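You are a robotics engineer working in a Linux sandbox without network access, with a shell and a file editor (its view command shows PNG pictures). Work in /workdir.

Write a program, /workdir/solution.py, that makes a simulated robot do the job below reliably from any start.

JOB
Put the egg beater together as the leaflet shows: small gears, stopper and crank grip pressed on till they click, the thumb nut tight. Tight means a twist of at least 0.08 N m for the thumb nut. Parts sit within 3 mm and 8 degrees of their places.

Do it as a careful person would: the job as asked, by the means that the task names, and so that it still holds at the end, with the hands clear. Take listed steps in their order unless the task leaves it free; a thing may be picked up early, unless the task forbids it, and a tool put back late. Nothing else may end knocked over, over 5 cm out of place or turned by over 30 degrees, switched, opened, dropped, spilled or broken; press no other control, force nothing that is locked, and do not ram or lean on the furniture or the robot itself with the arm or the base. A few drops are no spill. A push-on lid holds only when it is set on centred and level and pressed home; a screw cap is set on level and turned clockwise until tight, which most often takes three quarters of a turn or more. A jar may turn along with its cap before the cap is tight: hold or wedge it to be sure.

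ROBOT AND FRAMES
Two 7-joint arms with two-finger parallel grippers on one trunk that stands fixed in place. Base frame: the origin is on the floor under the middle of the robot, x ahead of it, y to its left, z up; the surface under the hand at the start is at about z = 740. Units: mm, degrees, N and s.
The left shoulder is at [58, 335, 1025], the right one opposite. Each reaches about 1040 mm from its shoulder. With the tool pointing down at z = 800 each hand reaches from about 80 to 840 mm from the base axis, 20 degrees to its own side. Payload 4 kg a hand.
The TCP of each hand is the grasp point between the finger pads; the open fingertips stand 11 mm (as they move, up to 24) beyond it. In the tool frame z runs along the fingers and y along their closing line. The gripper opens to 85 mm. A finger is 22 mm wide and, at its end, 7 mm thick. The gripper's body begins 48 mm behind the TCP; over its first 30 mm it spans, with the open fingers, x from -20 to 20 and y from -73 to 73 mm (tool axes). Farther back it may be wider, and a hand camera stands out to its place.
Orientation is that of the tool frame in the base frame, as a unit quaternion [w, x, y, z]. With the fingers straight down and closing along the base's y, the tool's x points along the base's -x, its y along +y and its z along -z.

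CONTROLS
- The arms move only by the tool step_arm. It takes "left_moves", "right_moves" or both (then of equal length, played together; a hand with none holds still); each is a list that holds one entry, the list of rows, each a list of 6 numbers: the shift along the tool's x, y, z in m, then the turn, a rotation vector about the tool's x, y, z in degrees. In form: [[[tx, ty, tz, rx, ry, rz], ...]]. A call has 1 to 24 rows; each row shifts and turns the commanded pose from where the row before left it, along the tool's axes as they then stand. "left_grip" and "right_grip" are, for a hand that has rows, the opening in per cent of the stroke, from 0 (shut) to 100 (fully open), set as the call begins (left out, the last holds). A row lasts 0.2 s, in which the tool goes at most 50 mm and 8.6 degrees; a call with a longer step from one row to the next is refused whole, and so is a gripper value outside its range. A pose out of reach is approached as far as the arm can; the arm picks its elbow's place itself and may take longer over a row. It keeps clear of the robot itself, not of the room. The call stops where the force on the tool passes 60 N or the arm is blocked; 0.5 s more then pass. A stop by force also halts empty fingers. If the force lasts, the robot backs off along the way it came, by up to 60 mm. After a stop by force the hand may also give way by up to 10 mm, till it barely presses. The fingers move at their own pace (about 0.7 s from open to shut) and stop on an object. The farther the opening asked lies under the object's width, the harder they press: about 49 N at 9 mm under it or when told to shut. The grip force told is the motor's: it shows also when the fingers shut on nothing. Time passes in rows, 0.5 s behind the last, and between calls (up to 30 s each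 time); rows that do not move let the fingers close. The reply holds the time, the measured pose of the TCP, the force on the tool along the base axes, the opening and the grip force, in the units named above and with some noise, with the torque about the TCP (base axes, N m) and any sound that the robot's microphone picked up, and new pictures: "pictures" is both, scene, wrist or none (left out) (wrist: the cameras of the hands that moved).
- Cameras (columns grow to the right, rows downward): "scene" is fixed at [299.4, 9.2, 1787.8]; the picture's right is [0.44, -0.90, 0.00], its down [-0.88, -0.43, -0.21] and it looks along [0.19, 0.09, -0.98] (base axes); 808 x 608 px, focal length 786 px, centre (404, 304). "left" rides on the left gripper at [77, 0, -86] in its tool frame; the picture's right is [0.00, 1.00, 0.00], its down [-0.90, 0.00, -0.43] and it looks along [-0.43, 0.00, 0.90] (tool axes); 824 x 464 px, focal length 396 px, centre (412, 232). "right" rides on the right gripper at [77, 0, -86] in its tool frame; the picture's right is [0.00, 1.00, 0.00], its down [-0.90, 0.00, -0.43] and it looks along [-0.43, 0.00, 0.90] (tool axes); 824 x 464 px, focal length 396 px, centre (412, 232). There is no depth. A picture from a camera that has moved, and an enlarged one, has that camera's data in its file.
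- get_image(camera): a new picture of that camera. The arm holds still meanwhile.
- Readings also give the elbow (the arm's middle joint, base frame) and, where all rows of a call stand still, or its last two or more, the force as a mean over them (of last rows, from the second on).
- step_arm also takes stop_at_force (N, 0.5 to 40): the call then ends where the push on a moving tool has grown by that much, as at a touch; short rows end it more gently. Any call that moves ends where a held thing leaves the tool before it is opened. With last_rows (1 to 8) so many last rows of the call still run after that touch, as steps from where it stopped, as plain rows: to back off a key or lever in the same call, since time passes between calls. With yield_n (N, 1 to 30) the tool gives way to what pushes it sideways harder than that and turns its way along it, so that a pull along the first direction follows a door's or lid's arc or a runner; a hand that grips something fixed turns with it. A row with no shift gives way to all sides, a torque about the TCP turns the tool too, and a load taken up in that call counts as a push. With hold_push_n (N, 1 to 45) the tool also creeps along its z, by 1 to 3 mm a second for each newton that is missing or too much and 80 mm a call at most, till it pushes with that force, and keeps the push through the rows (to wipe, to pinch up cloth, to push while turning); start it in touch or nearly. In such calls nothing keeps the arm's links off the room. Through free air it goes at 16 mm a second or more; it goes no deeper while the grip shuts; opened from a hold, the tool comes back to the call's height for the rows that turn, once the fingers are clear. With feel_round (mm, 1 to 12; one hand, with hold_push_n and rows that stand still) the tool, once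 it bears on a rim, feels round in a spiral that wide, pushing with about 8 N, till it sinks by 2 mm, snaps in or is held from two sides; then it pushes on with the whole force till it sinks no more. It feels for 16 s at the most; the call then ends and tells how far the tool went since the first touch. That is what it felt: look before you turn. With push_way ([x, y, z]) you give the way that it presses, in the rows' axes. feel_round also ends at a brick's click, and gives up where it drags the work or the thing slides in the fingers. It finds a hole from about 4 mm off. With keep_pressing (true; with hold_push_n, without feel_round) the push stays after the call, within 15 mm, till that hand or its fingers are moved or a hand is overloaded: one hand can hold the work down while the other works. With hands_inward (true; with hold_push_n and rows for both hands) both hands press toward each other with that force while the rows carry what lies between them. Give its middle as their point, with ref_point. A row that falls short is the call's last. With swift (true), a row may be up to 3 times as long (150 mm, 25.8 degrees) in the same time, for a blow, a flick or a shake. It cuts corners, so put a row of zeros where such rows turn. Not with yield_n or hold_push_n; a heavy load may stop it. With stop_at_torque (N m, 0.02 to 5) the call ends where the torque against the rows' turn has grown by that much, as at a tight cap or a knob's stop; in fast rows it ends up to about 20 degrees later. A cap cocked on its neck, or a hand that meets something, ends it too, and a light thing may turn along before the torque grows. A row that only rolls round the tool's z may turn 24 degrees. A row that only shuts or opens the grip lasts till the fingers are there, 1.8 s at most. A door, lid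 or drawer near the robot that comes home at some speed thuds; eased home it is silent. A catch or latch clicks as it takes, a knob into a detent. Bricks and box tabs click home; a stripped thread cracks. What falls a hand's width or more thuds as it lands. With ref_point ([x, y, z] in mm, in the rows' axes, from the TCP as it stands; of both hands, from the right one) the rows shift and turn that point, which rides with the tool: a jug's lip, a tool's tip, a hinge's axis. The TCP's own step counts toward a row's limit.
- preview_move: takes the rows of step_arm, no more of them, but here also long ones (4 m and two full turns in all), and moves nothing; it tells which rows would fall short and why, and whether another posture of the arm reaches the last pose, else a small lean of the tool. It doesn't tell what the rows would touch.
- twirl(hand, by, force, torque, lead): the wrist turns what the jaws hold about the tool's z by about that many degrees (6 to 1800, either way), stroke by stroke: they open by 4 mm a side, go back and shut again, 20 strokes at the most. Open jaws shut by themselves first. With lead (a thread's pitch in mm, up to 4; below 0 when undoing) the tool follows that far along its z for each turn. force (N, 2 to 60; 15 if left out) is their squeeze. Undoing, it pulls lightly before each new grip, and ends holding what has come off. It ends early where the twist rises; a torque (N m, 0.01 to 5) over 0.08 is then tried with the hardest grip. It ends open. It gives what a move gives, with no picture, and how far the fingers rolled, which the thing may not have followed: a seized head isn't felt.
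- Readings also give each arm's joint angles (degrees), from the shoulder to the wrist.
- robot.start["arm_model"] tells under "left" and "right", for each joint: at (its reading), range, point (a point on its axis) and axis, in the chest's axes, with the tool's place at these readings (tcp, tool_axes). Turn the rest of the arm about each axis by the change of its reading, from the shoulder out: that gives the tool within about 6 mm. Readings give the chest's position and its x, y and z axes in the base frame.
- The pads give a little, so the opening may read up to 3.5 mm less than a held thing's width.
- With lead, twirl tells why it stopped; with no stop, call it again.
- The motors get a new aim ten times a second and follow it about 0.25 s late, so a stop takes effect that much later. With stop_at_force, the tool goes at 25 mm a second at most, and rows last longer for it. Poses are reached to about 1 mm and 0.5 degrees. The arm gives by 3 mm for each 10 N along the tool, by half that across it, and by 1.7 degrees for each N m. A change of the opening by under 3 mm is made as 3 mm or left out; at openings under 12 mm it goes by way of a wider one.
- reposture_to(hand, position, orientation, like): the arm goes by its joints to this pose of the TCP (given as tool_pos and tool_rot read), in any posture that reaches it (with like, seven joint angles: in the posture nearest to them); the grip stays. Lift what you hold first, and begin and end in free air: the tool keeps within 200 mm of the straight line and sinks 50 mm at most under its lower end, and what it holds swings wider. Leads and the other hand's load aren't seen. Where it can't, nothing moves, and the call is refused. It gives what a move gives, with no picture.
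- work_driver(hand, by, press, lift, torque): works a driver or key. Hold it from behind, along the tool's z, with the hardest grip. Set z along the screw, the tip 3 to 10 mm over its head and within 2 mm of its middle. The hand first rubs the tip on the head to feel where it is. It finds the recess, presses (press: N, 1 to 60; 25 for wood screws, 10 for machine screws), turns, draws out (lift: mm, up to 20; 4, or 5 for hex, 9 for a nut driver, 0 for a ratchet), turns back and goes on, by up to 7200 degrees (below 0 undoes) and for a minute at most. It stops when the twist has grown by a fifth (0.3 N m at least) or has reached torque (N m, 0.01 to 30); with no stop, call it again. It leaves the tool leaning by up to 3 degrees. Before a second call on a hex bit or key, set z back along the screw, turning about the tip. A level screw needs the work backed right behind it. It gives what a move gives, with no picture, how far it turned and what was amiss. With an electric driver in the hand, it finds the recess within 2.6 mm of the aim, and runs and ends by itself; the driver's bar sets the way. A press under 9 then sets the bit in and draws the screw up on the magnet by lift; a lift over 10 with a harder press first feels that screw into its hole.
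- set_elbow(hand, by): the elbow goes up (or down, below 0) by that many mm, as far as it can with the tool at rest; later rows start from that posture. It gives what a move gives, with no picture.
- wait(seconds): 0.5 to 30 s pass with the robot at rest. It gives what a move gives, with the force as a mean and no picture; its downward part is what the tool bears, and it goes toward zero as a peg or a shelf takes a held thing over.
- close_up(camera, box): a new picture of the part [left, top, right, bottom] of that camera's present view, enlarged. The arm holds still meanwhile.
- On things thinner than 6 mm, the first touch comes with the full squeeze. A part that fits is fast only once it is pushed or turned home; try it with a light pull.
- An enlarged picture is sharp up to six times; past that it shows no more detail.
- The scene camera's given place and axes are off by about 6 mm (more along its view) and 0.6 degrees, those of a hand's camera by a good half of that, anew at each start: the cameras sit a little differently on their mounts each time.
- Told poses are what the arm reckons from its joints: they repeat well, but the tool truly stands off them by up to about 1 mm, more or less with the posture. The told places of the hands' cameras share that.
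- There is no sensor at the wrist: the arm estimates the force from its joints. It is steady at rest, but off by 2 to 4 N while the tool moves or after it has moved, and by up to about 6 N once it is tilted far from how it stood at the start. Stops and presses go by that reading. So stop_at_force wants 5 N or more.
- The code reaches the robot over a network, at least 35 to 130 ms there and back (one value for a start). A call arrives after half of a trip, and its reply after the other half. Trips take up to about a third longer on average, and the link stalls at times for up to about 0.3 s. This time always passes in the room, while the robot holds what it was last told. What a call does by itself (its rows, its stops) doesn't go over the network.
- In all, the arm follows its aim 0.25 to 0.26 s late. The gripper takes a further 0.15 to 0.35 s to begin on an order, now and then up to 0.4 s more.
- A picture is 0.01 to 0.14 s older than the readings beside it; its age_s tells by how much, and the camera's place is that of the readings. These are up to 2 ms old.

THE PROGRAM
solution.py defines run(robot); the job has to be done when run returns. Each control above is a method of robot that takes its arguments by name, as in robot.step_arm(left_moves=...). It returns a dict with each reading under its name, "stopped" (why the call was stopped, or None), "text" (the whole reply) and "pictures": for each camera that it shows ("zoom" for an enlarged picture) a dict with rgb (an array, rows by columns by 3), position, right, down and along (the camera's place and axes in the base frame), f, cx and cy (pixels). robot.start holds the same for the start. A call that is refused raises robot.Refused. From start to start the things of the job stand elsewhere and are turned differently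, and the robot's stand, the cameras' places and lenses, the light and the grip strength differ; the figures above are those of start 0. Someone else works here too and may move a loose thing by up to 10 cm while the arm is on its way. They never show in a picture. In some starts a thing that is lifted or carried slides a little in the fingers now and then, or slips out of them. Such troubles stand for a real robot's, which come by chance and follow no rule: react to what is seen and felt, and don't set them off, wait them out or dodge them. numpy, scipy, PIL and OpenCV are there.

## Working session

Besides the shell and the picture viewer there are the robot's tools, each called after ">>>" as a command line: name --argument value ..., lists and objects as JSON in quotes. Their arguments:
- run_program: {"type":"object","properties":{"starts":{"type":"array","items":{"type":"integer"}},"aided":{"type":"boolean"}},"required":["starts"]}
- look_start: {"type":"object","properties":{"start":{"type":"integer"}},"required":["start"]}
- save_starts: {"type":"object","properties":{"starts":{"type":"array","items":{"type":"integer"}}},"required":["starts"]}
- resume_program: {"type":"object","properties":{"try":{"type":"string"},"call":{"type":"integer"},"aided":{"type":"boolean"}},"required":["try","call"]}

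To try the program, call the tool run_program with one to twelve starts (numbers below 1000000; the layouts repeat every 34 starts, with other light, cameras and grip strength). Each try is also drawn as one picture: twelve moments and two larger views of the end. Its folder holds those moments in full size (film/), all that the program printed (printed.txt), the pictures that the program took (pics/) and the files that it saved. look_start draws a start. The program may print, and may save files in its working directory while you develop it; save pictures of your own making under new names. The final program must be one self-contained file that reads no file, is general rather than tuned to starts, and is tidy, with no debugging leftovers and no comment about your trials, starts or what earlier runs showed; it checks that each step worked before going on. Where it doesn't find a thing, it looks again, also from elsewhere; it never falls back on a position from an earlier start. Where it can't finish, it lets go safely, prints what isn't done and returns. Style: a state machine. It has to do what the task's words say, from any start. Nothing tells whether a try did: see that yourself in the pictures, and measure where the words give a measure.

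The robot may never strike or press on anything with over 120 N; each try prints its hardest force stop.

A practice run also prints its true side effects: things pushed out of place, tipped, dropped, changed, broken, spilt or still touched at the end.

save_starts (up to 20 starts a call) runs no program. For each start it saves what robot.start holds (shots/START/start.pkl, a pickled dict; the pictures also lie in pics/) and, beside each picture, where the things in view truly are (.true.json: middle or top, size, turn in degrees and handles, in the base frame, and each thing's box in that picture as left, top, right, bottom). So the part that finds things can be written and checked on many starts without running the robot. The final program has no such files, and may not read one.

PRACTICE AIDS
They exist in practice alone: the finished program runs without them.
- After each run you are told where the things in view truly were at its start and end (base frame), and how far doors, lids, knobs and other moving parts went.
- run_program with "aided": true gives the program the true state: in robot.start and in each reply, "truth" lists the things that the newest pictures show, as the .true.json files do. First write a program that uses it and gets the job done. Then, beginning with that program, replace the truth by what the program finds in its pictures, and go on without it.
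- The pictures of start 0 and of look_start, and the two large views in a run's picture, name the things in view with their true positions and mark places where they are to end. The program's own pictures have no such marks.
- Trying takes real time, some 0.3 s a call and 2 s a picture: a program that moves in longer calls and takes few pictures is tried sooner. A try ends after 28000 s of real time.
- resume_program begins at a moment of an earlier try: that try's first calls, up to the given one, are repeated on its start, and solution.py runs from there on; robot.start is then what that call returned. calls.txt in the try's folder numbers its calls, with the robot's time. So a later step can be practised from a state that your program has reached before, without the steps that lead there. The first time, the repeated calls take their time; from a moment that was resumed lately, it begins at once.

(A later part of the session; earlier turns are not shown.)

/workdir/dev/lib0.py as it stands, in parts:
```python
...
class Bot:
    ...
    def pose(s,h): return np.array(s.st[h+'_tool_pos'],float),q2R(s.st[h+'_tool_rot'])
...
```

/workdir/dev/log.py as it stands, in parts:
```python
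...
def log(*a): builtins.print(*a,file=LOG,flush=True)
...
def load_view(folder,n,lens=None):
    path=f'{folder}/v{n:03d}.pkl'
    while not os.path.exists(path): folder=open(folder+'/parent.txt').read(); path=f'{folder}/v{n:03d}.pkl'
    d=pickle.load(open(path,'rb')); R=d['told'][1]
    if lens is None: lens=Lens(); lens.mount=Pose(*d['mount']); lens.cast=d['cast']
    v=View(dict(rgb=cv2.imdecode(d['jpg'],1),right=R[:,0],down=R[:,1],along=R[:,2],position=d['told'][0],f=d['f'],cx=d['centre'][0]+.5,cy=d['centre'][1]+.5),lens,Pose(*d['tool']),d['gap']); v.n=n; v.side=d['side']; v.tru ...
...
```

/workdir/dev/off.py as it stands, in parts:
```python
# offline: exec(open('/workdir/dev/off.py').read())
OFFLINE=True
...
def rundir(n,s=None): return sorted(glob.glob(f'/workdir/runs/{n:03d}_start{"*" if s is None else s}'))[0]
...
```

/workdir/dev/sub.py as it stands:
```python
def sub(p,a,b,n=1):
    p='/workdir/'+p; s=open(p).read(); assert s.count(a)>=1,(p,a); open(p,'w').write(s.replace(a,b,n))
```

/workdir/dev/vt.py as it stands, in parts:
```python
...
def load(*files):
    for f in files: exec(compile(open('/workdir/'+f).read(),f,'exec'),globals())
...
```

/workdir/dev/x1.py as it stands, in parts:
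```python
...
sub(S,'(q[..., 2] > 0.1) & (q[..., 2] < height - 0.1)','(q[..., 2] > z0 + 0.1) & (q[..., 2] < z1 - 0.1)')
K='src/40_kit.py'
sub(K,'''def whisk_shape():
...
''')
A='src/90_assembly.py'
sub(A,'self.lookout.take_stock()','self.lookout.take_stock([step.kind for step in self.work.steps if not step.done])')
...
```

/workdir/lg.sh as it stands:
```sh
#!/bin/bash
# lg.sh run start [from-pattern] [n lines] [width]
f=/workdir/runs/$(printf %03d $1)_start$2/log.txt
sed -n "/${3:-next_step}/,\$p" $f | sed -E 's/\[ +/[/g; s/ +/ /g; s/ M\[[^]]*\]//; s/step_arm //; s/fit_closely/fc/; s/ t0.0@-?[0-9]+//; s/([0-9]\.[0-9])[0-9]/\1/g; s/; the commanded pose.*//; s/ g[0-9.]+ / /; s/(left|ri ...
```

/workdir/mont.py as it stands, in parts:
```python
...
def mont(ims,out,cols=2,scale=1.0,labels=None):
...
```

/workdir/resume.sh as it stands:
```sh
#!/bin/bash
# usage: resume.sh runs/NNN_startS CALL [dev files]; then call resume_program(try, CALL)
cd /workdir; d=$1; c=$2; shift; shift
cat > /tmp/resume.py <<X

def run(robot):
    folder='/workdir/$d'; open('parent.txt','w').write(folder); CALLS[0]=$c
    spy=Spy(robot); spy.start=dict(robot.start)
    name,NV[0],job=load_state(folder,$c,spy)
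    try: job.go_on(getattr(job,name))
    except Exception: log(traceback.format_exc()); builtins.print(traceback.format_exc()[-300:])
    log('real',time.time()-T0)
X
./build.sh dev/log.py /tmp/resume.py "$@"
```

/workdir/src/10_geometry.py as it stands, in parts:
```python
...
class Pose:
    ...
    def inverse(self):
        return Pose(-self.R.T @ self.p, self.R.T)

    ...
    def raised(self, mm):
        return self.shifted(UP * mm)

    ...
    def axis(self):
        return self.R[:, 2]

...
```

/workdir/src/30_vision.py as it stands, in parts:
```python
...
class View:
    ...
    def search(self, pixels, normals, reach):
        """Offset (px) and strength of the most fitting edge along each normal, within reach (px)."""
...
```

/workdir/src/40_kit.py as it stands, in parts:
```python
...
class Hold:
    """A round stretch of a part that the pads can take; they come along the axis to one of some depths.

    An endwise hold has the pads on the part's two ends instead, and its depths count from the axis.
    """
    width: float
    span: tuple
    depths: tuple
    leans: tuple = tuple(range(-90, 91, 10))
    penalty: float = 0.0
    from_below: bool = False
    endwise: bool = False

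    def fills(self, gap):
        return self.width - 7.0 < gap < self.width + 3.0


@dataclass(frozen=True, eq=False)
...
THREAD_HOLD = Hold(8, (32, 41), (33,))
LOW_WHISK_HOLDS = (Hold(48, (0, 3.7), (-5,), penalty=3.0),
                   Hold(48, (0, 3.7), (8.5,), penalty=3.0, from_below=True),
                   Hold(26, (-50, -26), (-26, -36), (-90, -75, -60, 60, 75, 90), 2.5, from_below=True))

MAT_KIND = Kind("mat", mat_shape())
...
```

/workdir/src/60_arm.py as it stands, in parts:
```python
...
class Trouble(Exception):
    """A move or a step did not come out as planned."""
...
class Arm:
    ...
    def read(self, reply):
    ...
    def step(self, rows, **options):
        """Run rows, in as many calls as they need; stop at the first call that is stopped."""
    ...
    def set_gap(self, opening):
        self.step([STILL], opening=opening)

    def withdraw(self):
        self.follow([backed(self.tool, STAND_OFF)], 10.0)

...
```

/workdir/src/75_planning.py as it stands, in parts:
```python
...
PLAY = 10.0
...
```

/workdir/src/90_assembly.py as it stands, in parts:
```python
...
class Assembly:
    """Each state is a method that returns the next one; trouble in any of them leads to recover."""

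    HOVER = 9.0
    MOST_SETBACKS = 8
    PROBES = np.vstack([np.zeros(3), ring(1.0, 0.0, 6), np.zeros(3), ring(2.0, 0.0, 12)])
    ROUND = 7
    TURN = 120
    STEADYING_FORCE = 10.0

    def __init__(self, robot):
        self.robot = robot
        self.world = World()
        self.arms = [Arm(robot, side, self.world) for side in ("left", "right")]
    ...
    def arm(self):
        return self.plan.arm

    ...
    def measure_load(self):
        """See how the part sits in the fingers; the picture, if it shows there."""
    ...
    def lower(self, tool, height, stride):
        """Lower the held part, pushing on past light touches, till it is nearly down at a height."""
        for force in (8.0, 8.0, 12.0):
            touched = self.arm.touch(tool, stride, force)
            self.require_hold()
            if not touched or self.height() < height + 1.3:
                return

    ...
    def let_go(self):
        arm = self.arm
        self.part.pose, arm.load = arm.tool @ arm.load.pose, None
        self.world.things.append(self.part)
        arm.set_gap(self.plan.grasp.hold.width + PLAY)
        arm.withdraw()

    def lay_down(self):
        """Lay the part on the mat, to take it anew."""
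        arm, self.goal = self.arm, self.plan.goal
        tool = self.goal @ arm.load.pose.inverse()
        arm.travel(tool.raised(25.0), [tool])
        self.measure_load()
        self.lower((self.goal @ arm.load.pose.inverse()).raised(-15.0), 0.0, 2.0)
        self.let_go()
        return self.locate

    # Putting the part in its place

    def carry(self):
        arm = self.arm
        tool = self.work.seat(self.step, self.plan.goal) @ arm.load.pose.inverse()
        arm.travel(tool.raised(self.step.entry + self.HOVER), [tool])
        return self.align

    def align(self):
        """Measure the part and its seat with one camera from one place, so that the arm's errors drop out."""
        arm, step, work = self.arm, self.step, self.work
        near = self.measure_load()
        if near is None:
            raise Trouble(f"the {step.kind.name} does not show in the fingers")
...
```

View /workdir/v/b.png

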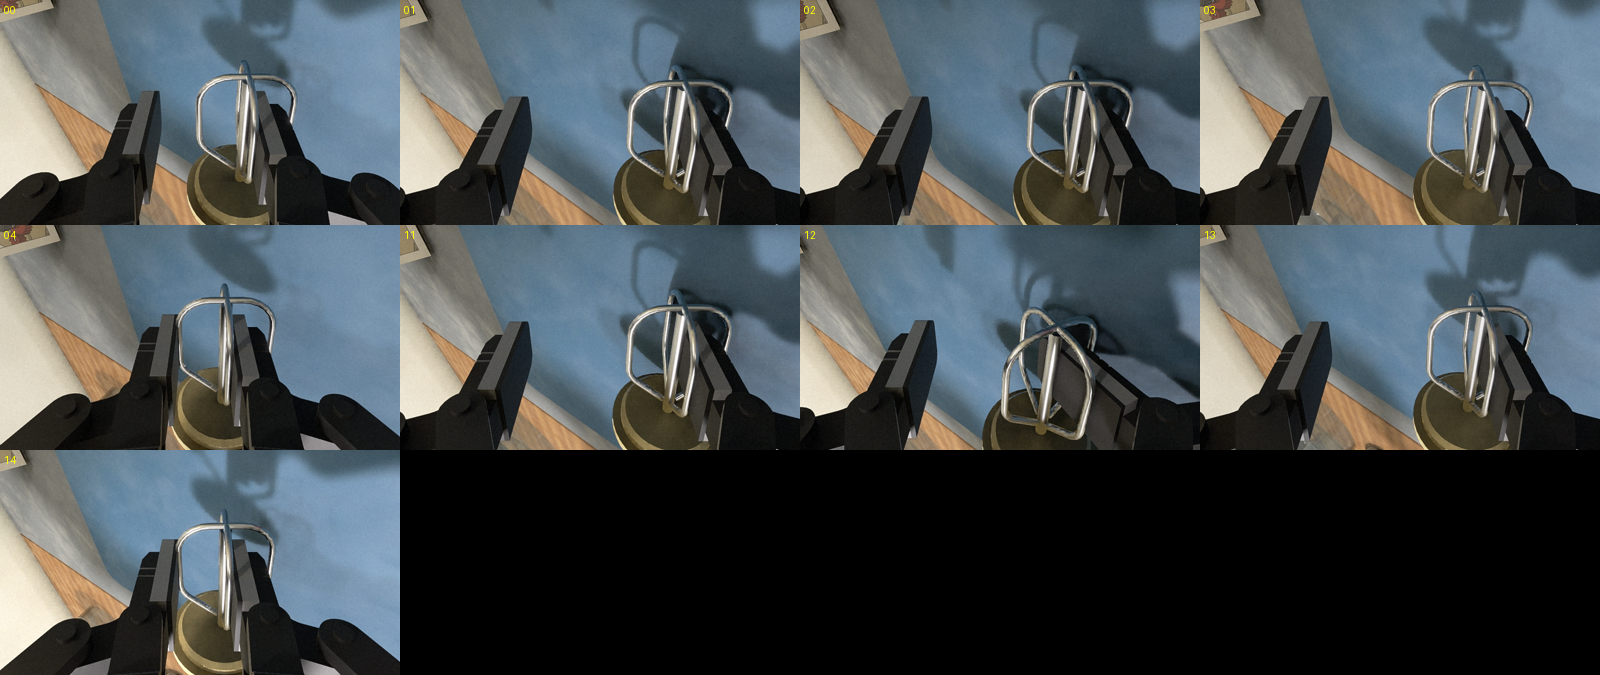

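```bash
cd /workdir && ./lg.sh 43 119 "== pick @188" 34 200; python3 - <<'E'
exec(open('/workdir/dev/off.py').read())
import re
d=rundir(43,119); t=open(d+'/log.txt').read(); t=t[t.index('== pick @188'):]
n=int(re.search(r' v(\d+)',t)[1]); V=[load_view(d,k) for k in range(n,n+6)]
mont([cv2.resize(v.rgb,(520,293)) for v in V],'/workdir/v/b.png',3,1.0,[v.n for v in V])
E
```

```text
== pick @188 t628 second whisk in its hole right cost 7.3 w26bL-90 relay True way [0. 0. 1.] tool-tilt 23
 #190 r {'g': 42.4} -> [680.7 -260.6 821. ] F[-0.4 -0.1 0.1] gap 36.4 
 fc whisk v45 f3 [630.5 -233.1 775.4] t69.3@162 y27.6 d[-0.1 -0.4 -0.0] a0.2 ok 0.7
 #193 r {'stop_at_f': 9.0} -> [669.4 -249.2 779.5] F[-1.4 0.6 -0.1] gap 36.4 
 #194 r {'g': 0.0} -> [669.6 -248.9 780.6] F[-0.6 0.7 -0.8] gap 27.6 
== lay_down @195 t640 second whisk in its hole 
== recover @198 t648 second whisk in its hole TROUBLE the whisk has slipped out of the fingers at lay_down:2432 measure_load:2389 require_hold:2384
 #199 r {'g': 16.0} -> [508.1 111. 806.6] F[0.3 -0.2 0. ] gap 13.9 
== look_afresh @200 t654 second whisk in its hole 
 find_large deck plate 1.0 [460.6 -41.8 832.4] y-2.9
 fc deck v46,47 f3 [460.3 -41.8 833. ] y-2.9 d[-0.3 -0.0 0. ] a0.0 ok 0.8
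 fit deck v46,47 f4 [460.7 -41.4 831.5] y-2.9 d[0.4 0.3 -1.4] a0.1 ok 0.8
== search_seat @206 t663 second whisk in its hole 
 recognise whisk v48,49 0.1 [454.4 -18.9 788.6] t75.8@20 y-40.9
== search_table @212 t672 second whisk in its hole 
 still_shows crank wheel True
 still_shows crank grip True
 still_shows small gear True
 still_shows stopper True
 still_shows thumb nut True
 still_shows collar True
== take_stock @234 t697 second whisk in its hole 
 find_large mat 0.9 [494.5 9.8 740. ] y-0.4
 fit leaflet v50,51,52,53 f3 [751.6 117.7 740. ] y0.2 d[0.1 -1.0 0. ] a0.0 ok 1.0
 fit whisk stand v50,51,52,53 f3 [591.7 -226.6 748. ] y89.0 d[-1.4 -0.5 0. ] a0.4 ok 0.5
 find_large whisk stand 0.9 [602. -226.7 748. ] y88.7
 find_parts whisk [('[491.0 148.3 771.3] t78.8@96 y4.6', 0.7)]
 recognise whisk v56,57 0.8 [491.3 148.2 771.7] t79.1@96 y4.4
== locate @242 t722 second whisk in its hole 
 recognise whisk v58,59 0.8 [491.1 148.1 771.7] t79.2@96 y4.7
== pick @248 t731 second whisk in its hole left cost 2.7 w8L30 relay False way [0. 0. 1.] tool-tilt 49
 #251 l {'g': 21.2} -> [475.2 185.4 852.5] F[-0.2 0.1 -0.4] gap 18.4 
 #252 l {'g': 21.2} -> [480.8 211.3 811.9] F[-0.5 0.7 -0.1] gap 18.4 
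 fc whisk v60 f3 [491.1 148.1 771.7 ] t79.2@96 y5.1 d[-0.0 0.0 -0.0] a1.7 ok 0.7
```

View /workdir/v/b.png

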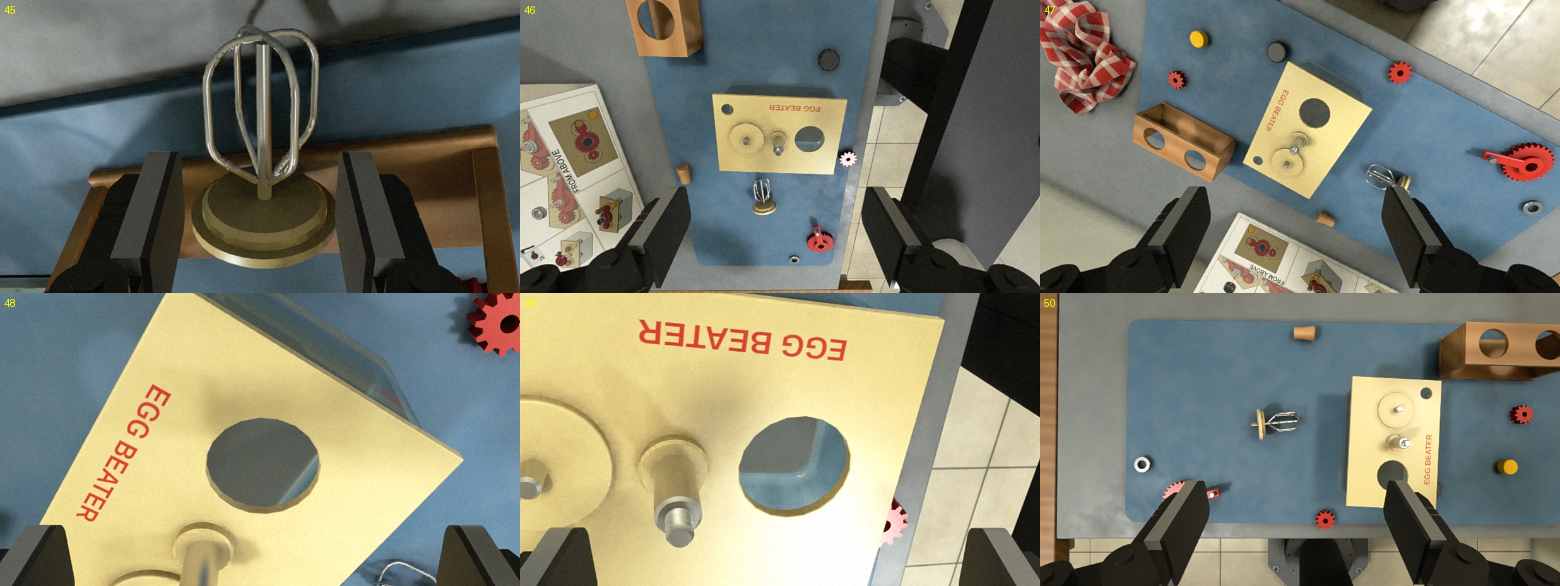

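```bash
cd /workdir && python3 - <<'E'
exec(open('dev/sub.py').read())
sub('src/40_kit.py','''LOW_WHISK_HOLDS = (Hold(48, (0, 3.7), (-5,), penalty=3.0),
                   Hold(48, (0, 3.7), (8.5,), penalty=3.0, from_below=True),
                   Hold(26, (-50, -26), (-26, -36), (-90, -75, -60, 60, 75, 90), 2.5, from_below=True))
''','''CAGE_HOLD = Hold(26, (-50, -26), (-26, -36), (-90, -75, -60, 60, 75, 90), 2.5, from_below=True)
LOW_WHISK_HOLDS = (Hold(48, (0, 3.7), (-5,), penalty=3.0),
                   Hold(48, (0, 3.7), (8.5,), penalty=3.0, from_below=True), CAGE_HOLD)
''')
sub('src/90_assembly.py','''        self.measure_load()
        self.lower((self.goal @ arm.load.pose.inverse()).raised(-15.0), 0.0, 2.0)
        self.let_go()
        return self.locate
''','''        self.measure_load()
        tool = self.goal @ arm.load.pose.inverse()
        if self.plan.grasp.hold is CAGE_HOLD:
            self.let_go_of_cage(tool)
        else:
            self.lower(tool.raised(-15.0), 0.0, 2.0)
            self.let_go()
        return self.locate

    def let_go_of_cage(self, tool):
        """Open just short of the mat, as a push would turn the cage and wedge one of its loops on a finger."""
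        self.lower(tool.raised(self.WIRE_ROOM), self.WIRE_ROOM, 2.0)
        self.let_go()
        self.arm.set_gap(0.0)
        if self.arm.gap > 2.0:
            self.step.setbacks = self.MOST_SETBACKS + 1
            raise Trouble("a loop of the whisk is caught on a finger")
''')
sub('src/90_assembly.py','''    HOVER = 9.0
''','''    HOVER = 9.0
    WIRE_ROOM = 6.0
''')
E
cat src/70_views.py | sed -n 25,56p
echo "STOP_AFTER='whisk'" > /tmp/stopw.py; echo "STOP_AFTER='second whisk'" > /tmp/stopw2.py
./resume.sh runs/043_start118 154 /tmp/stopw2.py; grep -c REFUSED runs/043_start118/log.txt; sed -n '1,/== pick @154/p' runs/043_start118/log.txt | grep -c REFUSED
```

```text
            if strain < 0.95:
                effort = strain + angle_between(tool.axis, -UP) / 90 + tool.angle(arm.tool) / 200
                choices.append((cost(camera) + 6.0 * hidden + effort + farther / 35, tool))
    tries = 0
    for _, tool in sorted(choices, key=lambda choice: choice[0]):
        if world.clearance([tool], gripper_skin(round(STROKE)), (), Arm.TRAVEL_MARGIN)[0] >= Arm.TRAVEL_MARGIN:
            try:
                return arm.travel(tool, opening=STROKE if arm.load is None else None)
            except OutOfReach:
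                tries += 1
                if tries == 3:
                    break
    raise OutOfReach(f"the {arm.side} camera cannot be brought over that place")


def overhead(camera):
    """Straight down, with the picture's top away from the robot."""
    return angle_between(camera.axis, -UP) / 12 + angle_between(camera.R[:, 0], heading(-90)) / 25


def towards(back, roll):
    """A cost that asks for a view from one direction, with the picture's right along a heading."""
    return lambda camera: angle_between(-camera.axis, back) / 10 + angle_between(camera.R[:, 0], heading(roll)) / 25


def apart_from(views, low):
    """A cost that asks for a steep view, or else a low one, well apart from some others."""
    def cost(camera):
        nearest = min((angle_between(camera.axis, view.camera.axis) for view in views), default=90.0)
        slant = angle_between(camera.axis, -UP)
        return max(0.0, 42.0 - nearest) / 6 + (abs(slant - 45.0) / 5 if low else abs(slant - 25.0) / 30)
    return cost
2896 solution.py
0
0
```

View /workdir/runs/047_start361/film.png

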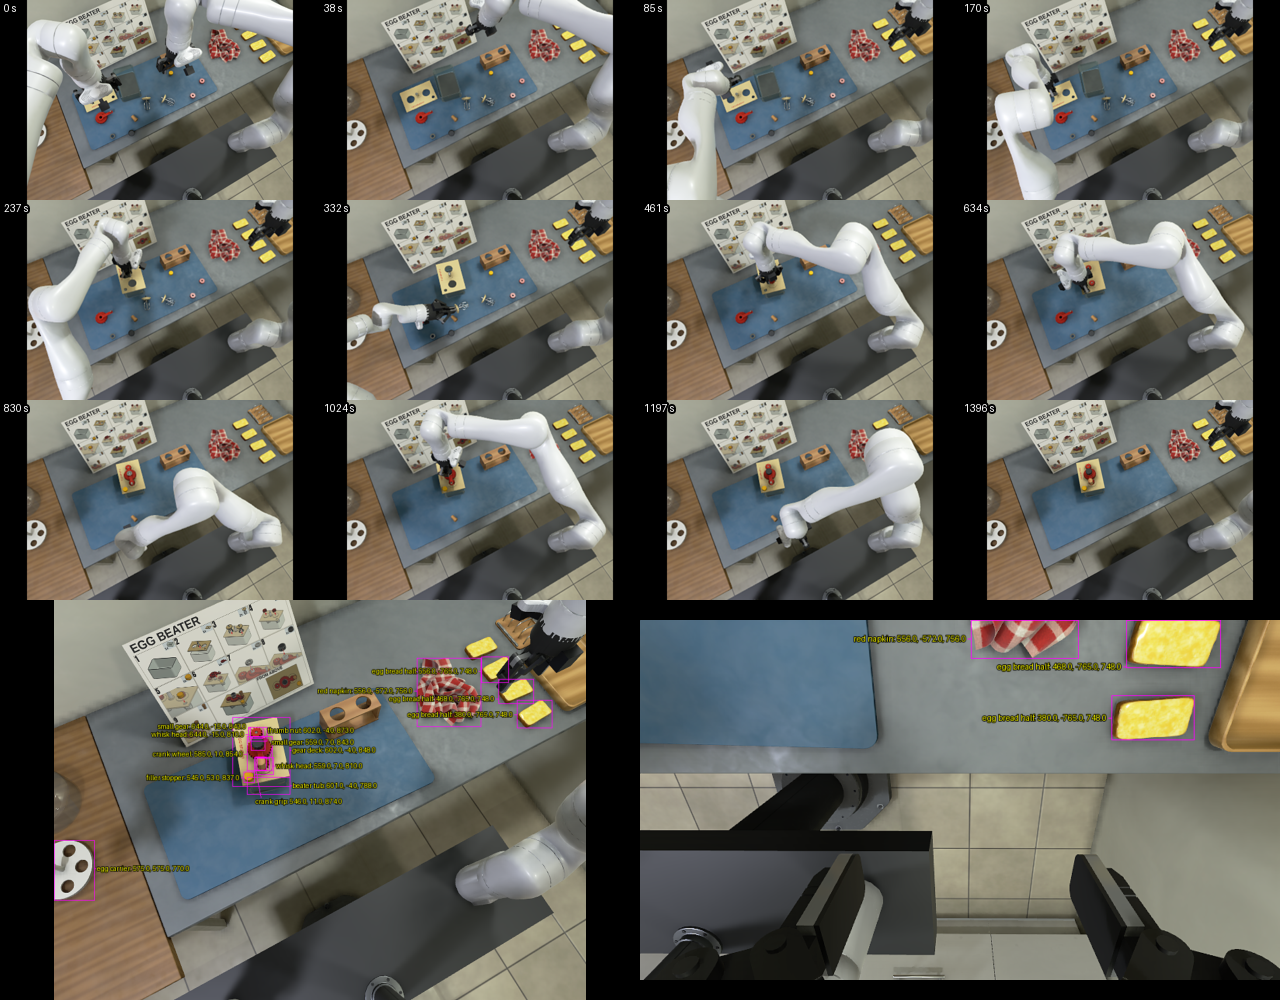

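>>> resume_program --try "runs/043_start118" --call 154 --aided true

```text
start 118: the program ran to its end; ended at 606 s after 203 calls; force stops 0; side effects: none; picture: runs/051_start118/film.png
truly, at the start (base frame, mm): beater tub middle [645.0, -129.0, 788.0], turned -89.0 degrees; gear deck middle [729.0, 165.0, 774.0], turned -91.0 degrees; whisk head middle [742.0, -194.0, 767.0], turned -127.0 degrees; whisk head middle [829.0, -327.0, 776.0], turned 72.0 degrees; crank wheel middle [468.0, 97.0, 764.0], turned 33.0 degrees; steel collar middle [605.0, 120.0, 751.0], turned -105.0 degrees; small gear middle [604.0, 21.0, 754.0], turned -163.0 degrees; small gear middle [636.0, -450.0, 754.0], turned -124.0 degrees; thumb nut middle [559.0, -400.0, 756.0], turned 52.0 degrees; crank grip middle [540.0, -62.0, 758.0], turned -33.0 degrees; filler stopper middle [522.0, -225.0, 757.0], turned -49.0 degrees; whisk stand middle [719.0, -363.0, 782.0], turned -89.0 degrees; red napkin middle [656.0, -672.0, 756.0], its own corners [[617.0, -700.0, 741.0], [561.0, -634.0, 741.0], [637.0, -576.0, 750.0], [766.0, -761.0, 741.0]], 27% lying open; egg beater board middle [615.0, -130.0, 744.0], turned -89.0 degrees
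truly, at the end (base frame, mm): beater tub middle [645.0, -129.0, 788.0], turned -89.0 degrees; gear deck middle [645.0, -130.0, 848.0], turned -89.0 degrees; whisk head middle [646.0, -174.0, 810.0], turned 147.0 degrees; whisk head middle [645.0, -86.0, 810.0], turned 177.0 degrees; crank wheel middle [468.0, 97.0, 764.0], turned 33.0 degrees; steel collar middle [605.0, 120.0, 751.0], turned -105.0 degrees; small gear middle [604.0, 21.0, 754.0], turned -163.0 degrees; small gear middle [636.0, -450.0, 754.0], turned -124.0 degrees; thumb nut middle [559.0, -400.0, 756.0], turned 52.0 degrees; crank grip middle [540.0, -62.0, 758.0], turned -33.0 degrees; filler stopper middle [522.0, -225.0, 757.0], turned -49.0 degrees; egg beater board middle [615.0, -130.0, 744.0], turned -89.0 degrees; whisk stand middle [719.0, -363.0, 782.0], turned -89.0 degrees; egg beater leaflet middle [952.0, -99.0, 873.0], turned -94.0 degrees; egg carrier middle [675.0, 475.0, 770.0], turned -90.0 degrees
Setback at 'second whisk in its hole': the fingers missed the whisk.
Setback at 'second whisk in its hole': the whisk cannot be taken as it lies.
```

```bash
cd /workdir && cp v/final_2.py solution.py; ./lg.sh 51 118 "choose_grasp" 200 150 | grep -A14 "== lay_down"; echo; ./lg.sh 43 113 "== tighten" 75 150
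```

```text
== lay_down @161 t181 first whisk in its hole 
 fit_held whisk v43 [731.2 92.3 793.1] t69.8@94 y-17.8 d[-0.0 1.8 -3.0] a10.0 ok 0.7
 #165 r {'stop_at_f': 8.0} -> [726.4 51.2 799.2] F[0.3 1.7 -0.6] gap 28.3 
 #166 r {'g': 42.4} -> [726.3 51. 799.1] F[0. 1.7 -0.5] gap 36.8 
 #168 r {'g': 0.0} -> [717.3 49.8 843.8] F[1.2 1.3 0. ] gap 0.0 
== locate @168 t198 first whisk in its hole 
 recognise whisk v44,45 0.8 [730.9 81.0 772.0] t79.2@86 y-2.8
== pick @177 t214 first whisk in its hole left cost 3.2 w8L-30 relay False way [0. 0. 1.] tool-tilt 53
 #179 l {'g': 21.2} -> [722.9 146.8 810.3] F[-0.7 -2.9 1.7] gap 17.6 
 fc whisk v46 f3 [731.2 80.1 772.1] t79.2@86 y-3.0 d[0.3 -0.8 0.0] a0.9 ok 0.6
 #182 l {'stop_at_f': 9.0} -> [730.8 111.1 782.7] F[-2.5 -2.7 0.1] gap 17.6 
 #183 l {'g': 0.0} -> [731.4 110.4 782.7] F[-1.7 -2.7 -0.1] gap 7.9 
== align @186 t233 first whisk in its hole 
 fit_held whisk v47 [649.9 -175.6 907.4] t1.4@-33 y-85.8 d[0.5 -0.0 3.0] a1.5 ok 0.7
 fc deck v48 f3 [644.6 -129.5 833. ] y-89.4 d[-1.6 1.8 0. ] a0.3 ok 0.9
--
== lay_down @313 t442 second whisk in its hole 
 fit_held whisk v79 [761.7 80.7 793.6] t84.5@46 y-30.0 d[-0.8 -2.1 -1.2] a5.7 ok 0.7
 #318 r {'stop_at_f': 8.0} -> [728.7 54.2 781.2] F[1.8 0.3 3.1] gap 27.6 
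 #319 r {'g': 42.4} -> [729. 54.1 780.4] F[0.5 2.3 1.1] gap 36.4 
 #321 r {'g': 0.0} -> [707.3 43.3 818.5] F[1.3 1.9 -1. ] gap 0.0 
== locate @321 t468 second whisk in its hole 
 recognise whisk v80,81 0.8 [765.0 79.6 772.1] t79.2@40 y-37.7
== pick @329 t481 second whisk in its hole left cost 5.4 w8L60 relay False way [0. 0. 1.] tool-tilt 43
 #331 l {'g': 21.2} -> [774.5 132.9 819. ] F[0.2 -3.1 0.4] gap 18.4 
 fc whisk v82 f3 [765. 78.7 772.3] t79.2@40 y-37.7 d[-0.0 -0.8 0.1] a0.0 ok 0.8
 #334 l {'stop_at_f': 9.0} -> [778.5 100.6 787. ] F[-2.1 -1.8 2.5] gap 18.4 
 #335 l {'g': 0.0} -> [778.5 100.7 786.8] F[-2.1 -1.8 2.5] gap 7.9 
== align @338 t499 second whisk in its hole 
 fit_held whisk v83 [645.0 -88.4 905.2] t0.4@-82 y-90.9 d[0.2 -0.8 0.8] a1.0 ok 0.8
 fc deck v84 f3 [644.4 -131.5 833. ] y-89.6 d[-0.9 0.0 0. ] a0.3 ok 0.9

== tighten @587 t1383 thumb nut tight 
 #589 r {'g': 47.1} -> [748.4 -101.4 931.7] F[-0.6 1.6 -1. ] gap 40.3 
 fc deck v126 f3 [748.8 -99.1 833. ] y-88.5 d[-0.2 -0.6 0. ] a0.1 ok 1.0
 fit deck v126 f4 [748.9 -99.0 832.6] y-88.4 d[0.0 0.0 -0.3] a0.0 ok 1.0
 #594 r {'g': 0.0} -> [747.7 -101.8 901.3] F[-1.5 2.8 0.2] gap 30.0 
 #595 r {'hold_push': 10.0, 'stop_at_t': 0.3} -> [746.4 -95.3 900.8] F[-4.2 3.6 9.8] gap 30.0 
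 #596 r {'g': 47.1} -> [746.2 -95.3 900.8] F[-1.1 2.1 -1.4] gap 39.5 
 #602 r {'g': 0.0} -> [748.5 -100.8 901.1] F[-1. 2.1 -0.7] gap 29.6 
 #603 r {'hold_push': 10.0, 'stop_at_t': 0.3} -> [746.9 -96.4 900.5] F[-3.8 1.3 9.3] gap 29.6 
 #604 r {'g': 47.1} -> [747.3 -96.4 900.5] F[-1.7 1.5 -0.1] gap 39.5 
 #610 r {'g': 0.0} -> [747.9 -102.2 901. ] F[-1.3 1.2 0.5] gap 29.3 
 #611 r {'hold_push': 10.0, 'stop_at_t': 0.3} -> [746.7 -95.9 900.9] F[-4. 1.8 9.4] gap 29.3 
 #612 r {'g': 47.1} -> [746.5 -95.8 900.9] F[-1.3 2. -0.6] gap 39.9 
 #618 r {'g': 0.0} -> [748.1 -102.3 900.2] F[-0.4 2.9 -0.3] gap 30.0 
 #619 r {'hold_push': 10.0, 'stop_at_t': 0.3} -> [747. -95.7 900.1] F[-4.1 1.3 10.2] gap 30.0 
 #620 r {'g': 47.1} -> [746.9 -95.7 900.2] F[-0.8 1.5 -0.7] gap 39.5 
 fc deck v127 f3 [750.4 -99.8 833. ] y-88.5 d[1.5 -0.8 0. ] a0.1 ok 1.0
 fit deck v127 f4 [750.5 -99.6 832.3] y-88.5 d[0.0 0.1 -0.6] a0.0 ok 1.0
 #627 r {'g': 0.0} -> [749.9 -102. 900.3] F[-2.8 1.9 -0.1] gap 29.6 
 #628 r {'hold_push': 10.0, 'stop_at_t': 0.3} -> [748. -96. 899.9] F[-4.7 2.2 10.3] gap 29.6 
 #629 r {'g': 47.1} -> [748.2 -96. 900. ] F[-0.8 2.5 -0.9] gap 40.7 
 #635 r {'g': 0.0} -> [749.1 -101.8 899.2] F[-2.6 2.3 0. ] gap 29.3 
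 #636 r {'hold_push': 10.0, 'stop_at_t': 0.3} -> [748.6 -95.9 899.1] F[-5. 2.6 10.1] gap 29.3 
 #637 r {'g': 47.1} -> [749.1 -96.2 899. ] F[-1.5 3.8 -1. ] gap 39.9 
 #643 r {'g': 0.0} -> [749.6 -102.1 898.9] F[-1.6 2.2 -1.5] gap 30.0 
 #644 r {'hold_push': 10.0, 'stop_at_t': 0.3} -> [747.9 -96.1 898.8] F[-3.1 3.2 10.5] gap 30.0 
 #645 r {'g': 47.1} -> [747.8 -96.2 898.7] F[-1. 1.6 -0.5] gap 39.5 
 #651 r {'g': 0.0} -> [749.8 -101.5 898.3] F[-0.3 1.5 -0.5] gap 29.6 
 #652 r {'hold_push': 10.0, 'stop_at_t': 0.3} -> [749. -96.5 898.2] F[-3.1 2. 10.3] gap 29.6 
 #653 r {'g': 47.1} -> [748.9 -96.6 898.2] F[-0.2 1.7 0.4] gap 40.7 
 fc deck v128 f3 [752.0 -99.7 833. ] y-88.6 d[1.4 -0.1 0. ] a0.1 ok 1.0
 fit deck v128 f4 [752.0 -99.6 832.5] y-88.6 d[0.0 0.1 -0.4] a0.0 ok 1.0
 #660 r {'g': 0.0} -> [750.1 -102.7 897.7] F[-3.1 0.1 -0.4] gap 29.3 
 #661 r {'hold_push': 10.0, 'stop_at_t': 0.3} -> [749. -95.6 897.5] F[-3.7 2.6 10.1] gap 29.3 
 #662 r {'g': 47.1} -> [749.7 -95.7 897.4] F[-0.7 2.2 0.4] gap 39.9 
 #668 r {'g': 0.0} -> [751. -101.9 897.9] F[-1.5 0.9 -0.2] gap 30.0 
 #669 r {'hold_push': 10.0, 'stop_at_t': 0.3} -> [750. -95.7 897.8] F[-3.7 1.4 9.9] gap 30.0 
 #670 r {'g': 47.1} -> [749.8 -95.8 897.8] F[-0.1 1.1 -1. ] gap 39.5 
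 #676 r {'g': 0.0} -> [750.9 -101.6 897.9] F[-1.3 0.6 0.8] gap 29.6 
 #677 r {'hold_push': 10.0, 'stop_at_t': 0.3} -> [749.9 -96. 897.5] F[-0.9 4.7 9. ] gap 29.6 
 #678 r {'g': 47.1} -> [749.8 -96.1 897.3] F[-1. 3. -1.5] gap 40.7 
 #684 r {'g': 0.0} -> [751.4 -102.9 896.8] F[-1.8 0.9 0.4] gap 29.3 
 #685 r {'hold_push': 10.0, 'stop_at_t': 0.3} -> [750.4 -95.4 896.7] F[-3.3 3.4 9.9] gap 29.3 
 #686 r {'g': 47.1} -> [750.8 -95.6 896.4] F[-1. 1.5 -1.7] gap 39.9 
 fc deck v129 f3 [753.7 -99.5 833. ] y-88.6 d[1.7 0.0 0. ] a0.0 ok 1.0
 fit deck v129 f4 [753.8 -99.4 832.6 ] y-88.6 d[0.0 0.1 -0.4 ] a0.0 ok 1.0
 #693 r {'g': 0.0} -> [752.4 -101.7 897.3] F[0.5 1.9 -0.2] gap 29.6 
 #694 r {'hold_push': 10.0, 'stop_at_t': 0.3} -> [751.4 -96.6 897.2] F[-4.7 0.9 9.9] gap 29.6 
 #695 r {'g': 47.1} -> [751.2 -96.6 897.1] F[-1. 0.7 -1.1] gap 39.5 
 #699 r {'g': 0.0} -> [752.9 -101.9 895.7] F[-2.4 2.3 -0.2] gap 29.6 
 #700 r {'hold_push': 10.0, 'stop_at_t': 0.3} -> [752.8 -96.3 895.8] F[-4.8 1.5 9.9] gap 29.6 
 #701 r {'g': 47.1} -> [752.7 -96.3 895.8] F[-1.5 1.4 -0.9] gap 39.5 
 #707 r {'g': 0.0} -> [753.2 -101.5 895.8] F[-2.7 2.4 0.3] gap 29.3 
 #708 r {'hold_push': 10.0, 'stop_at_t': 0.3} -> [752.2 -96.4 895.7] F[-2.5 0.6 -0.9] gap 29.3 STOP the torque grew by the amount asked
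 #709 r {'g': 47.1} -> [752.3 -96.4 895.7] F[-1.6 0.5 -1.1] gap 39.9 
 #714 r {'g': 0.0} -> [753.3 -102.5 895.7] F[-1. 3. -0.7] gap 29.6 
 #715 r {'hold_push': 10.0, 'stop_at_t': 0.3} -> [751.1 -97. 895.5] F[-0.1 1.3 -1.4] gap 29.6 STOP the torque grew by the amount asked
 #716 r {'g': 47.1} -> [752.3 -97.2 895.4] F[-0.4 2.2 -0.8] gap 40.7 
 #721 r {'g': 0.0} -> [752.6 -102. 894.6] F[-0.3 1.7 -0.4] gap 30.0 
 #722 r {'hold_push': 10.0} -> [753.4 -101.5 894.5] F[-4.1 1.8 9. ] gap 30.0 
 #723 r {'g': 47.1} -> [753.8 -101.9 894.3] F[-0.9 1.3 -1.6] gap 40.3 
 fc deck v130 f3 [755.6 -99.1 833. ] y-88.6 d[1.7 0.3 0. ] a0.1 ok 1.0
 fit deck v130 f4 [755.6 -98.9 832.4] y-88.6 d[0.0 0.1 -0.5] a0.0 ok 1.0
 #730 r {'g': 0.0} -> [754.9 -100.6 894.8] F[-1. 2.3 -2.1] gap 30.0 
 #731 r {'hold_push': 10.0, 'stop_at_t': 0.3} -> [754.4 -96.5 894.5] F[-3.3 2.7 9.9] gap 29.6 
 #732 r {'g': 47.1} -> [754.9 -96.8 894.7] F[-0.9 2.6 -1. ] gap 39.5 
 #736 r {'g': 0.0} -> [754.9 -101.4 893.8] F[-1.6 0.5 -0.6] gap 29.6 
 #737 r {'hold_push': 10.0, 'stop_at_t': 0.3} -> [754.1 -96.1 893.7] F[-4.9 1.6 9.6] gap 29.6 
 #738 r {'g': 47.1} -> [754. -96.2 893.8] F[-1.7 1.1 -0.2] gap 39.5 
 #744 r {'g': 0.0} -> [754.9 -101.8 895. ] F[-0.7 1.8 -0.3] gap 29.6 
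 #745 r {'hold_push': 10.0, 'stop_at_t': 0.3} -> [754.5 -100.4 894.9] F[-1.8 1. -0.6] gap 29.6 STOP the torque grew by the amount asked
 #746 r {'g': 47.1} -> [754.6 -100.4 894.8] F[-1. 0.9 -0.2] gap 40.3 
 #751 r {'g': 0.0} -> [754.6 -102. 893.7] F[-0.9 1.1 -1. ] gap 29.6 
 #752 r {'hold_push': 10.0} -> [755.4 -100.7 892.9] F[-3.6 0.9 10.1] gap 29.6 
 #753 r {'g': 47.1} -> [755.3 -100.8 892.9] F[-0.5 1.9 -1.4] gap 40.3 
```

```bash
cd /workdir && ./lg.sh 51 118 "choose_grasp" 200 150 | sed -n '/== locate.*second/,/== lay_down.*second/p' | grep -v "still_shows\|find_large\|fit leaflet" | head -60; python3 - <<'E'
exec(open('/workdir/dev/off.py').read())
import re
d=rundir(51,118); t=open(d+'/log.txt').read()
ns=[int(re.search(r' v(\d+)',t[m.start():])[1]) for m in re.finditer(r'== pick @\d+ t\d+ second',t)]
n=ns[0]; ks=[n-1,n,n+1,ns[1]-1,ns[1],ns[1]+1]; V=[load_view(d,k) for k in ks]
mont([cv2.resize(v.rgb,(520,293)) for v in V],'/workdir/v/b.png',3,1.0,[v.n for v in V])
E
```

```text
== locate @208 t277 second whisk in its hole 
 recognise whisk v51,52 0.7 [837.3 -315.6 758.4] t139.2@57 y-57.8
== pick @214 t288 second whisk in its hole right cost 8.7 w26bL60 relay True way [0. 0. 1.] tool-tilt 29
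 #216 r {'g': 42.4} -> [810.3 -309.7 842.8] F[0.2 -0.6 0.7] gap 36.8 
 fc whisk v53 f3 [837.3 -315.7 758.4] t139.2@57 y-57.8 d[0.0 -0.1 0.0] a0.0 ok 0.8
 #219 r {'stop_at_f': 9.0} -> [819.8 -328.9 803.6] F[-1.7 -0.8 0.1] gap 36.8 
 #220 r {'g': 0.0} -> [819.3 -328.8 803.2] F[-1.4 0.3 -1.4] gap 36.0 
== recover @220 t297 second whisk in its hole TROUBLE the fingers missed the whisk at pick:2374
 #221 r {'g': 54.1} -> [819.2 -328.7 803.2] F[-1.4 0.3 -1.5] gap 45.6 
== look_afresh @222 t299 second whisk in its hole 
 fc deck v54,55 f3 [645.7 -131.4 833. ] y-89.3 d[0.1 0.0 0. ] a0.0 ok 0.8
 fit deck v54,55 f4 [645.4 -131.3 833.7] y-89.3 d[-0.2 0.0 0.7] a0.0 ok 0.8
== search_table @228 t308 second whisk in its hole 
== take_stock @252 t335 second whisk in its hole 
 fit whisk stand v56,57,58,59 f3 [719.9 -364.8 748. ] y91.0 d[0.0 0.0 0. ] a0.2 ok 0.9
 find_parts whisk [('[835.0 -314.6 756.2] t141.0@55 y-59.7', 0.7)]
 recognise whisk v62,63 0.8 [834.6 -314.7 757.3 ] t143.3@55 y-59.9
== locate @258 t359 second whisk in its hole 
 recognise whisk v64,65 0.8 [834.5 -314.9 757.6] t143.3@55 y-60.0
== recover @264 t368 second whisk in its hole TROUBLE the whisk cannot be taken as it lies at choose_grasp:2337
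== look_afresh @266 t371 second whisk in its hole 
 fc deck v66,67 f3 [645.4 -131.5 833. ] y-89.3 d[0. 0.0 0. ] a0.0 ok 0.8
 fit deck v66,67 f4 [645.4 -131.6 833.1] y-89.3 d[0. -0.0 0.1] a0.0 ok 0.8
== search_table @272 t378 second whisk in its hole 
== take_stock @294 t399 second whisk in its hole 
 fit whisk stand v68,69,70,71 f3 [719.1 -364.9 748. ] y91.1 d[-0.7 -0.1 0. ] a0.1 ok 0.9
 find_parts whisk [('[835.0 -314.6 756.9] t148.4@49 y-147.1', 0.7)]
 recognise whisk v74,75 0.8 [834.5 -314.9 757.6] t142.9@54 y-56.7
== locate @300 t421 second whisk in its hole 
 recognise whisk v76,77 0.8 [834.5 -314.9 757.1] t143.2@54 y-54.9
== pick @306 t431 second whisk in its hole right cost 22.7 Sw26bL75 relay True way [0. 0. 1.] tool-tilt 50
 #308 r {'g': 51.2} -> [806.3 -289.3 829.2] F[1.2 -1.1 1. ] gap 43.2 
 fc whisk v78 f3 [834.3 -314.1 757. ] t143.2@54 y-54.9 d[-0.2 0.7 -0.1] a0.0 ok 0.9
 #311 r {'stop_at_f': 9.0} -> [816.6 -321.4 797.8] F[0.5 -0.2 -0.2] gap 43.2 
 #312 r {'g': 0.0} -> [816.6 -321.2 798.1] F[-0.1 -0.5 -0.7] gap 28.1 
== lay_down @313 t442 second whisk in its hole 
== locate @321 t468 second whisk in its hole 
 recognise whisk v80,81 0.8 [765.0 79.6 772.1] t79.2@40 y-37.7
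== pick @329 t481 second whisk in its hole left cost 5.4 w8L60 relay False way [0. 0. 1.] tool-tilt 43
 #331 l {'g': 21.2} -> [774.5 132.9 819. ] F[0.2 -3.1 0.4] gap 18.4 
 fc whisk v82 f3 [765. 78.7 772.3] t79.2@40 y-37.7 d[-0.0 -0.8 0.1] a0.0 ok 0.8
 #334 l {'stop_at_f': 9.0} -> [778.5 100.6 787. ] F[-2.1 -1.8 2.5] gap 18.4 
 #335 l {'g': 0.0} -> [778.5 100.7 786.8] F[-2.1 -1.8 2.5] gap 7.9 
== align @338 t499 second whisk in its hole 
 fit_held whisk v83 [645.0 -88.4 905.2] t0.4@-82 y-90.9 d[0.2 -0.8 0.8] a1.0 ok 0.8
 fc deck v84 f3 [644.4 -131.5 833. ] y-89.6 d[-0.9 0.0 0. ] a0.3 ok 0.9
 fit deck v84 f4 [644.6 -130.1 834.6] y-89.5 d[0.1 1.3 1.6] a0.1 ok 0.9
 height 63.7
 #344 l {'stop_at_f': 8.0} -> [644.3 -71.7 868.9] F[-1.4 -2.6 0.6] gap 7.9 
 height 8.5
 #346 l {'stop_at_f': 8.0} -> [643.9 -72.6 859.8] F[-2. -2.2 5.9] gap 7.9 
 height -0.4
== leave_in_place @346 t516 second whisk in its hole 
 #347 l {'g': 21.2} -> [643.8 -72.5 859.8] F[-0.9 -3. 0.2] gap 18.4 
== check @348 t521 second whisk in its hole 
 fc deck v85,86 f3 [645.6 -131.1 833. ] y-89.3 d[1.0 -1.0 0. ] a0.2 ok 0.8
 fit deck v85,86 f4 [645.6 -131.1 833.3] y-89.3 d[-0.0 0.0 0.3] a0.0 ok 0.8
 fc whisk v85,86 f6 [645.1 -88.1 832.1] t1.0@-16 y-89.3 d[-0.1 -0.6 -0.7] a1.9 ok 0.8
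== judge @357 t537 second whisk in its hole offset [1.0 -1.1] tilt 1.0 engaged False tight False
== review @357 t537 second whisk in its hole 
```

View /workdir/v/b.png

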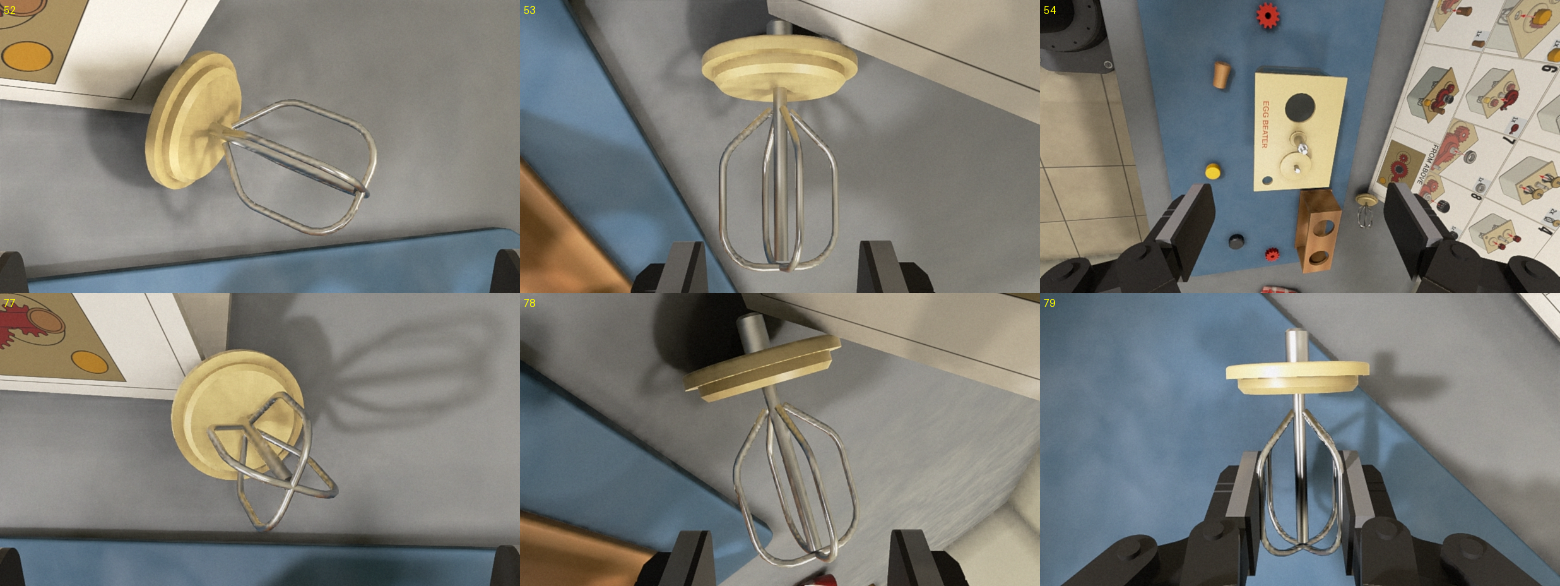

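```bash
cd /workdir && python3 - <<'E'
exec(open('dev/sub.py').read())
sub('src/40_kit.py','''    An endwise hold has the pads on the part's two ends instead, and its depths count from the axis.
''','''    An endwise hold has the pads on the part's two ends instead, and its depths count from the axis. A stretch that
    is not quite round may be wider by a bulge.
''')
sub('src/40_kit.py','''    endwise: bool = False

    def fills(self, gap):
        return self.width - 7.0 < gap < self.width + 3.0
''','''    endwise: bool = False
    bulge: float = 0.0

    def fills(self, gap):
        return self.width - 7.0 < gap < self.width + self.bulge + 3.0
''')
sub('src/40_kit.py','''(-90, -75, -60, 60, 75, 90), 2.5, from_below=True)
''','''(-90, -75, -60, 60, 75, 90), 2.5, from_below=True, bulge=10.0)
''')
sub('src/90_assembly.py','''        arm.set_gap(self.plan.grasp.hold.width + PLAY)
        arm.withdraw()

    def lay_down''','''        arm.set_gap(max(self.plan.grasp.hold.width, arm.gap) + PLAY)
        arm.withdraw()

    def lay_down''')
E
grep -n "\.fills(" src/*.py; sed -n '1,/== pick @188/p' runs/043_start119/log.txt | grep -c REFUSED; ./resume.sh runs/051_start118 214 /tmp/stopw2.py
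```

```text
src/90_assembly.py:157:        if not plan.grasp.hold.fills(arm.gap):
src/90_assembly.py:177:        if not self.plan.grasp.hold.fills(self.arm.gap):
src/90_assembly.py:404:            if not hold.fills(arm.gap):
src/90_assembly.py:440:            if hold.fills(arm.gap):
src/90_assembly.py:482:            if arm.load is not None and self.plan.grasp.hold.fills(arm.gap):
src/90_assembly.py:486:            if arm.load is not None and self.plan.grasp.hold.fills(arm.gap):
0
2898 solution.py
```

>>> resume_program --try "runs/051_start118" --call 214 --aided true

```text
start 118: the program ran to its end; ended at 464 s after 56 calls; force stops 0; side effects: none; picture: runs/052_start118/film.png
truly, at the start (base frame, mm): beater tub middle [645.0, -129.0, 788.0], turned -89.0 degrees; gear deck middle [729.0, 165.0, 774.0], turned -91.0 degrees; whisk head middle [742.0, -194.0, 767.0], turned -127.0 degrees; whisk head middle [829.0, -327.0, 776.0], turned 72.0 degrees; crank wheel middle [468.0, 97.0, 764.0], turned 33.0 degrees; steel collar middle [605.0, 120.0, 751.0], turned -105.0 degrees; small gear middle [604.0, 21.0, 754.0], turned -163.0 degrees; small gear middle [636.0, -450.0, 754.0], turned -124.0 degrees; thumb nut middle [559.0, -400.0, 756.0], turned 52.0 degrees; crank grip middle [540.0, -62.0, 758.0], turned -33.0 degrees; filler stopper middle [522.0, -225.0, 757.0], turned -49.0 degrees; whisk stand middle [719.0, -363.0, 782.0], turned -89.0 degrees; red napkin middle [656.0, -672.0, 756.0], its own corners [[617.0, -700.0, 741.0], [561.0, -634.0, 741.0], [637.0, -576.0, 750.0], [766.0, -761.0, 741.0]], 27% lying open; egg beater board middle [615.0, -130.0, 744.0], turned -89.0 degrees
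truly, at the end (base frame, mm): beater tub middle [642.0, -129.0, 788.0], turned -88.0 degrees; gear deck middle [642.0, -130.0, 848.0], turned -88.0 degrees; whisk head middle [644.0, -174.0, 810.0], turned 149.0 degrees; whisk head middle [641.0, -85.0, 810.0], turned -165.0 degrees; crank wheel middle [468.0, 97.0, 764.0], turned 33.0 degrees; small gear middle [604.0, 21.0, 754.0], turned -163.0 degrees; small gear middle [636.0, -450.0, 754.0], turned -124.0 degrees; thumb nut middle [559.0, -400.0, 756.0], turned 52.0 degrees; crank grip middle [540.0, -62.0, 758.0], turned -33.0 degrees; filler stopper middle [522.0, -225.0, 757.0], turned -49.0 degrees; egg beater board middle [615.0, -130.0, 744.0], turned -89.0 degrees; egg beater leaflet middle [952.0, -99.0, 873.0], turned -94.0 degrees; whisk stand middle [719.0, -363.0, 782.0], turned -89.0 degrees; egg carrier middle [675.0, 475.0, 770.0], turned -90.0 degrees
```

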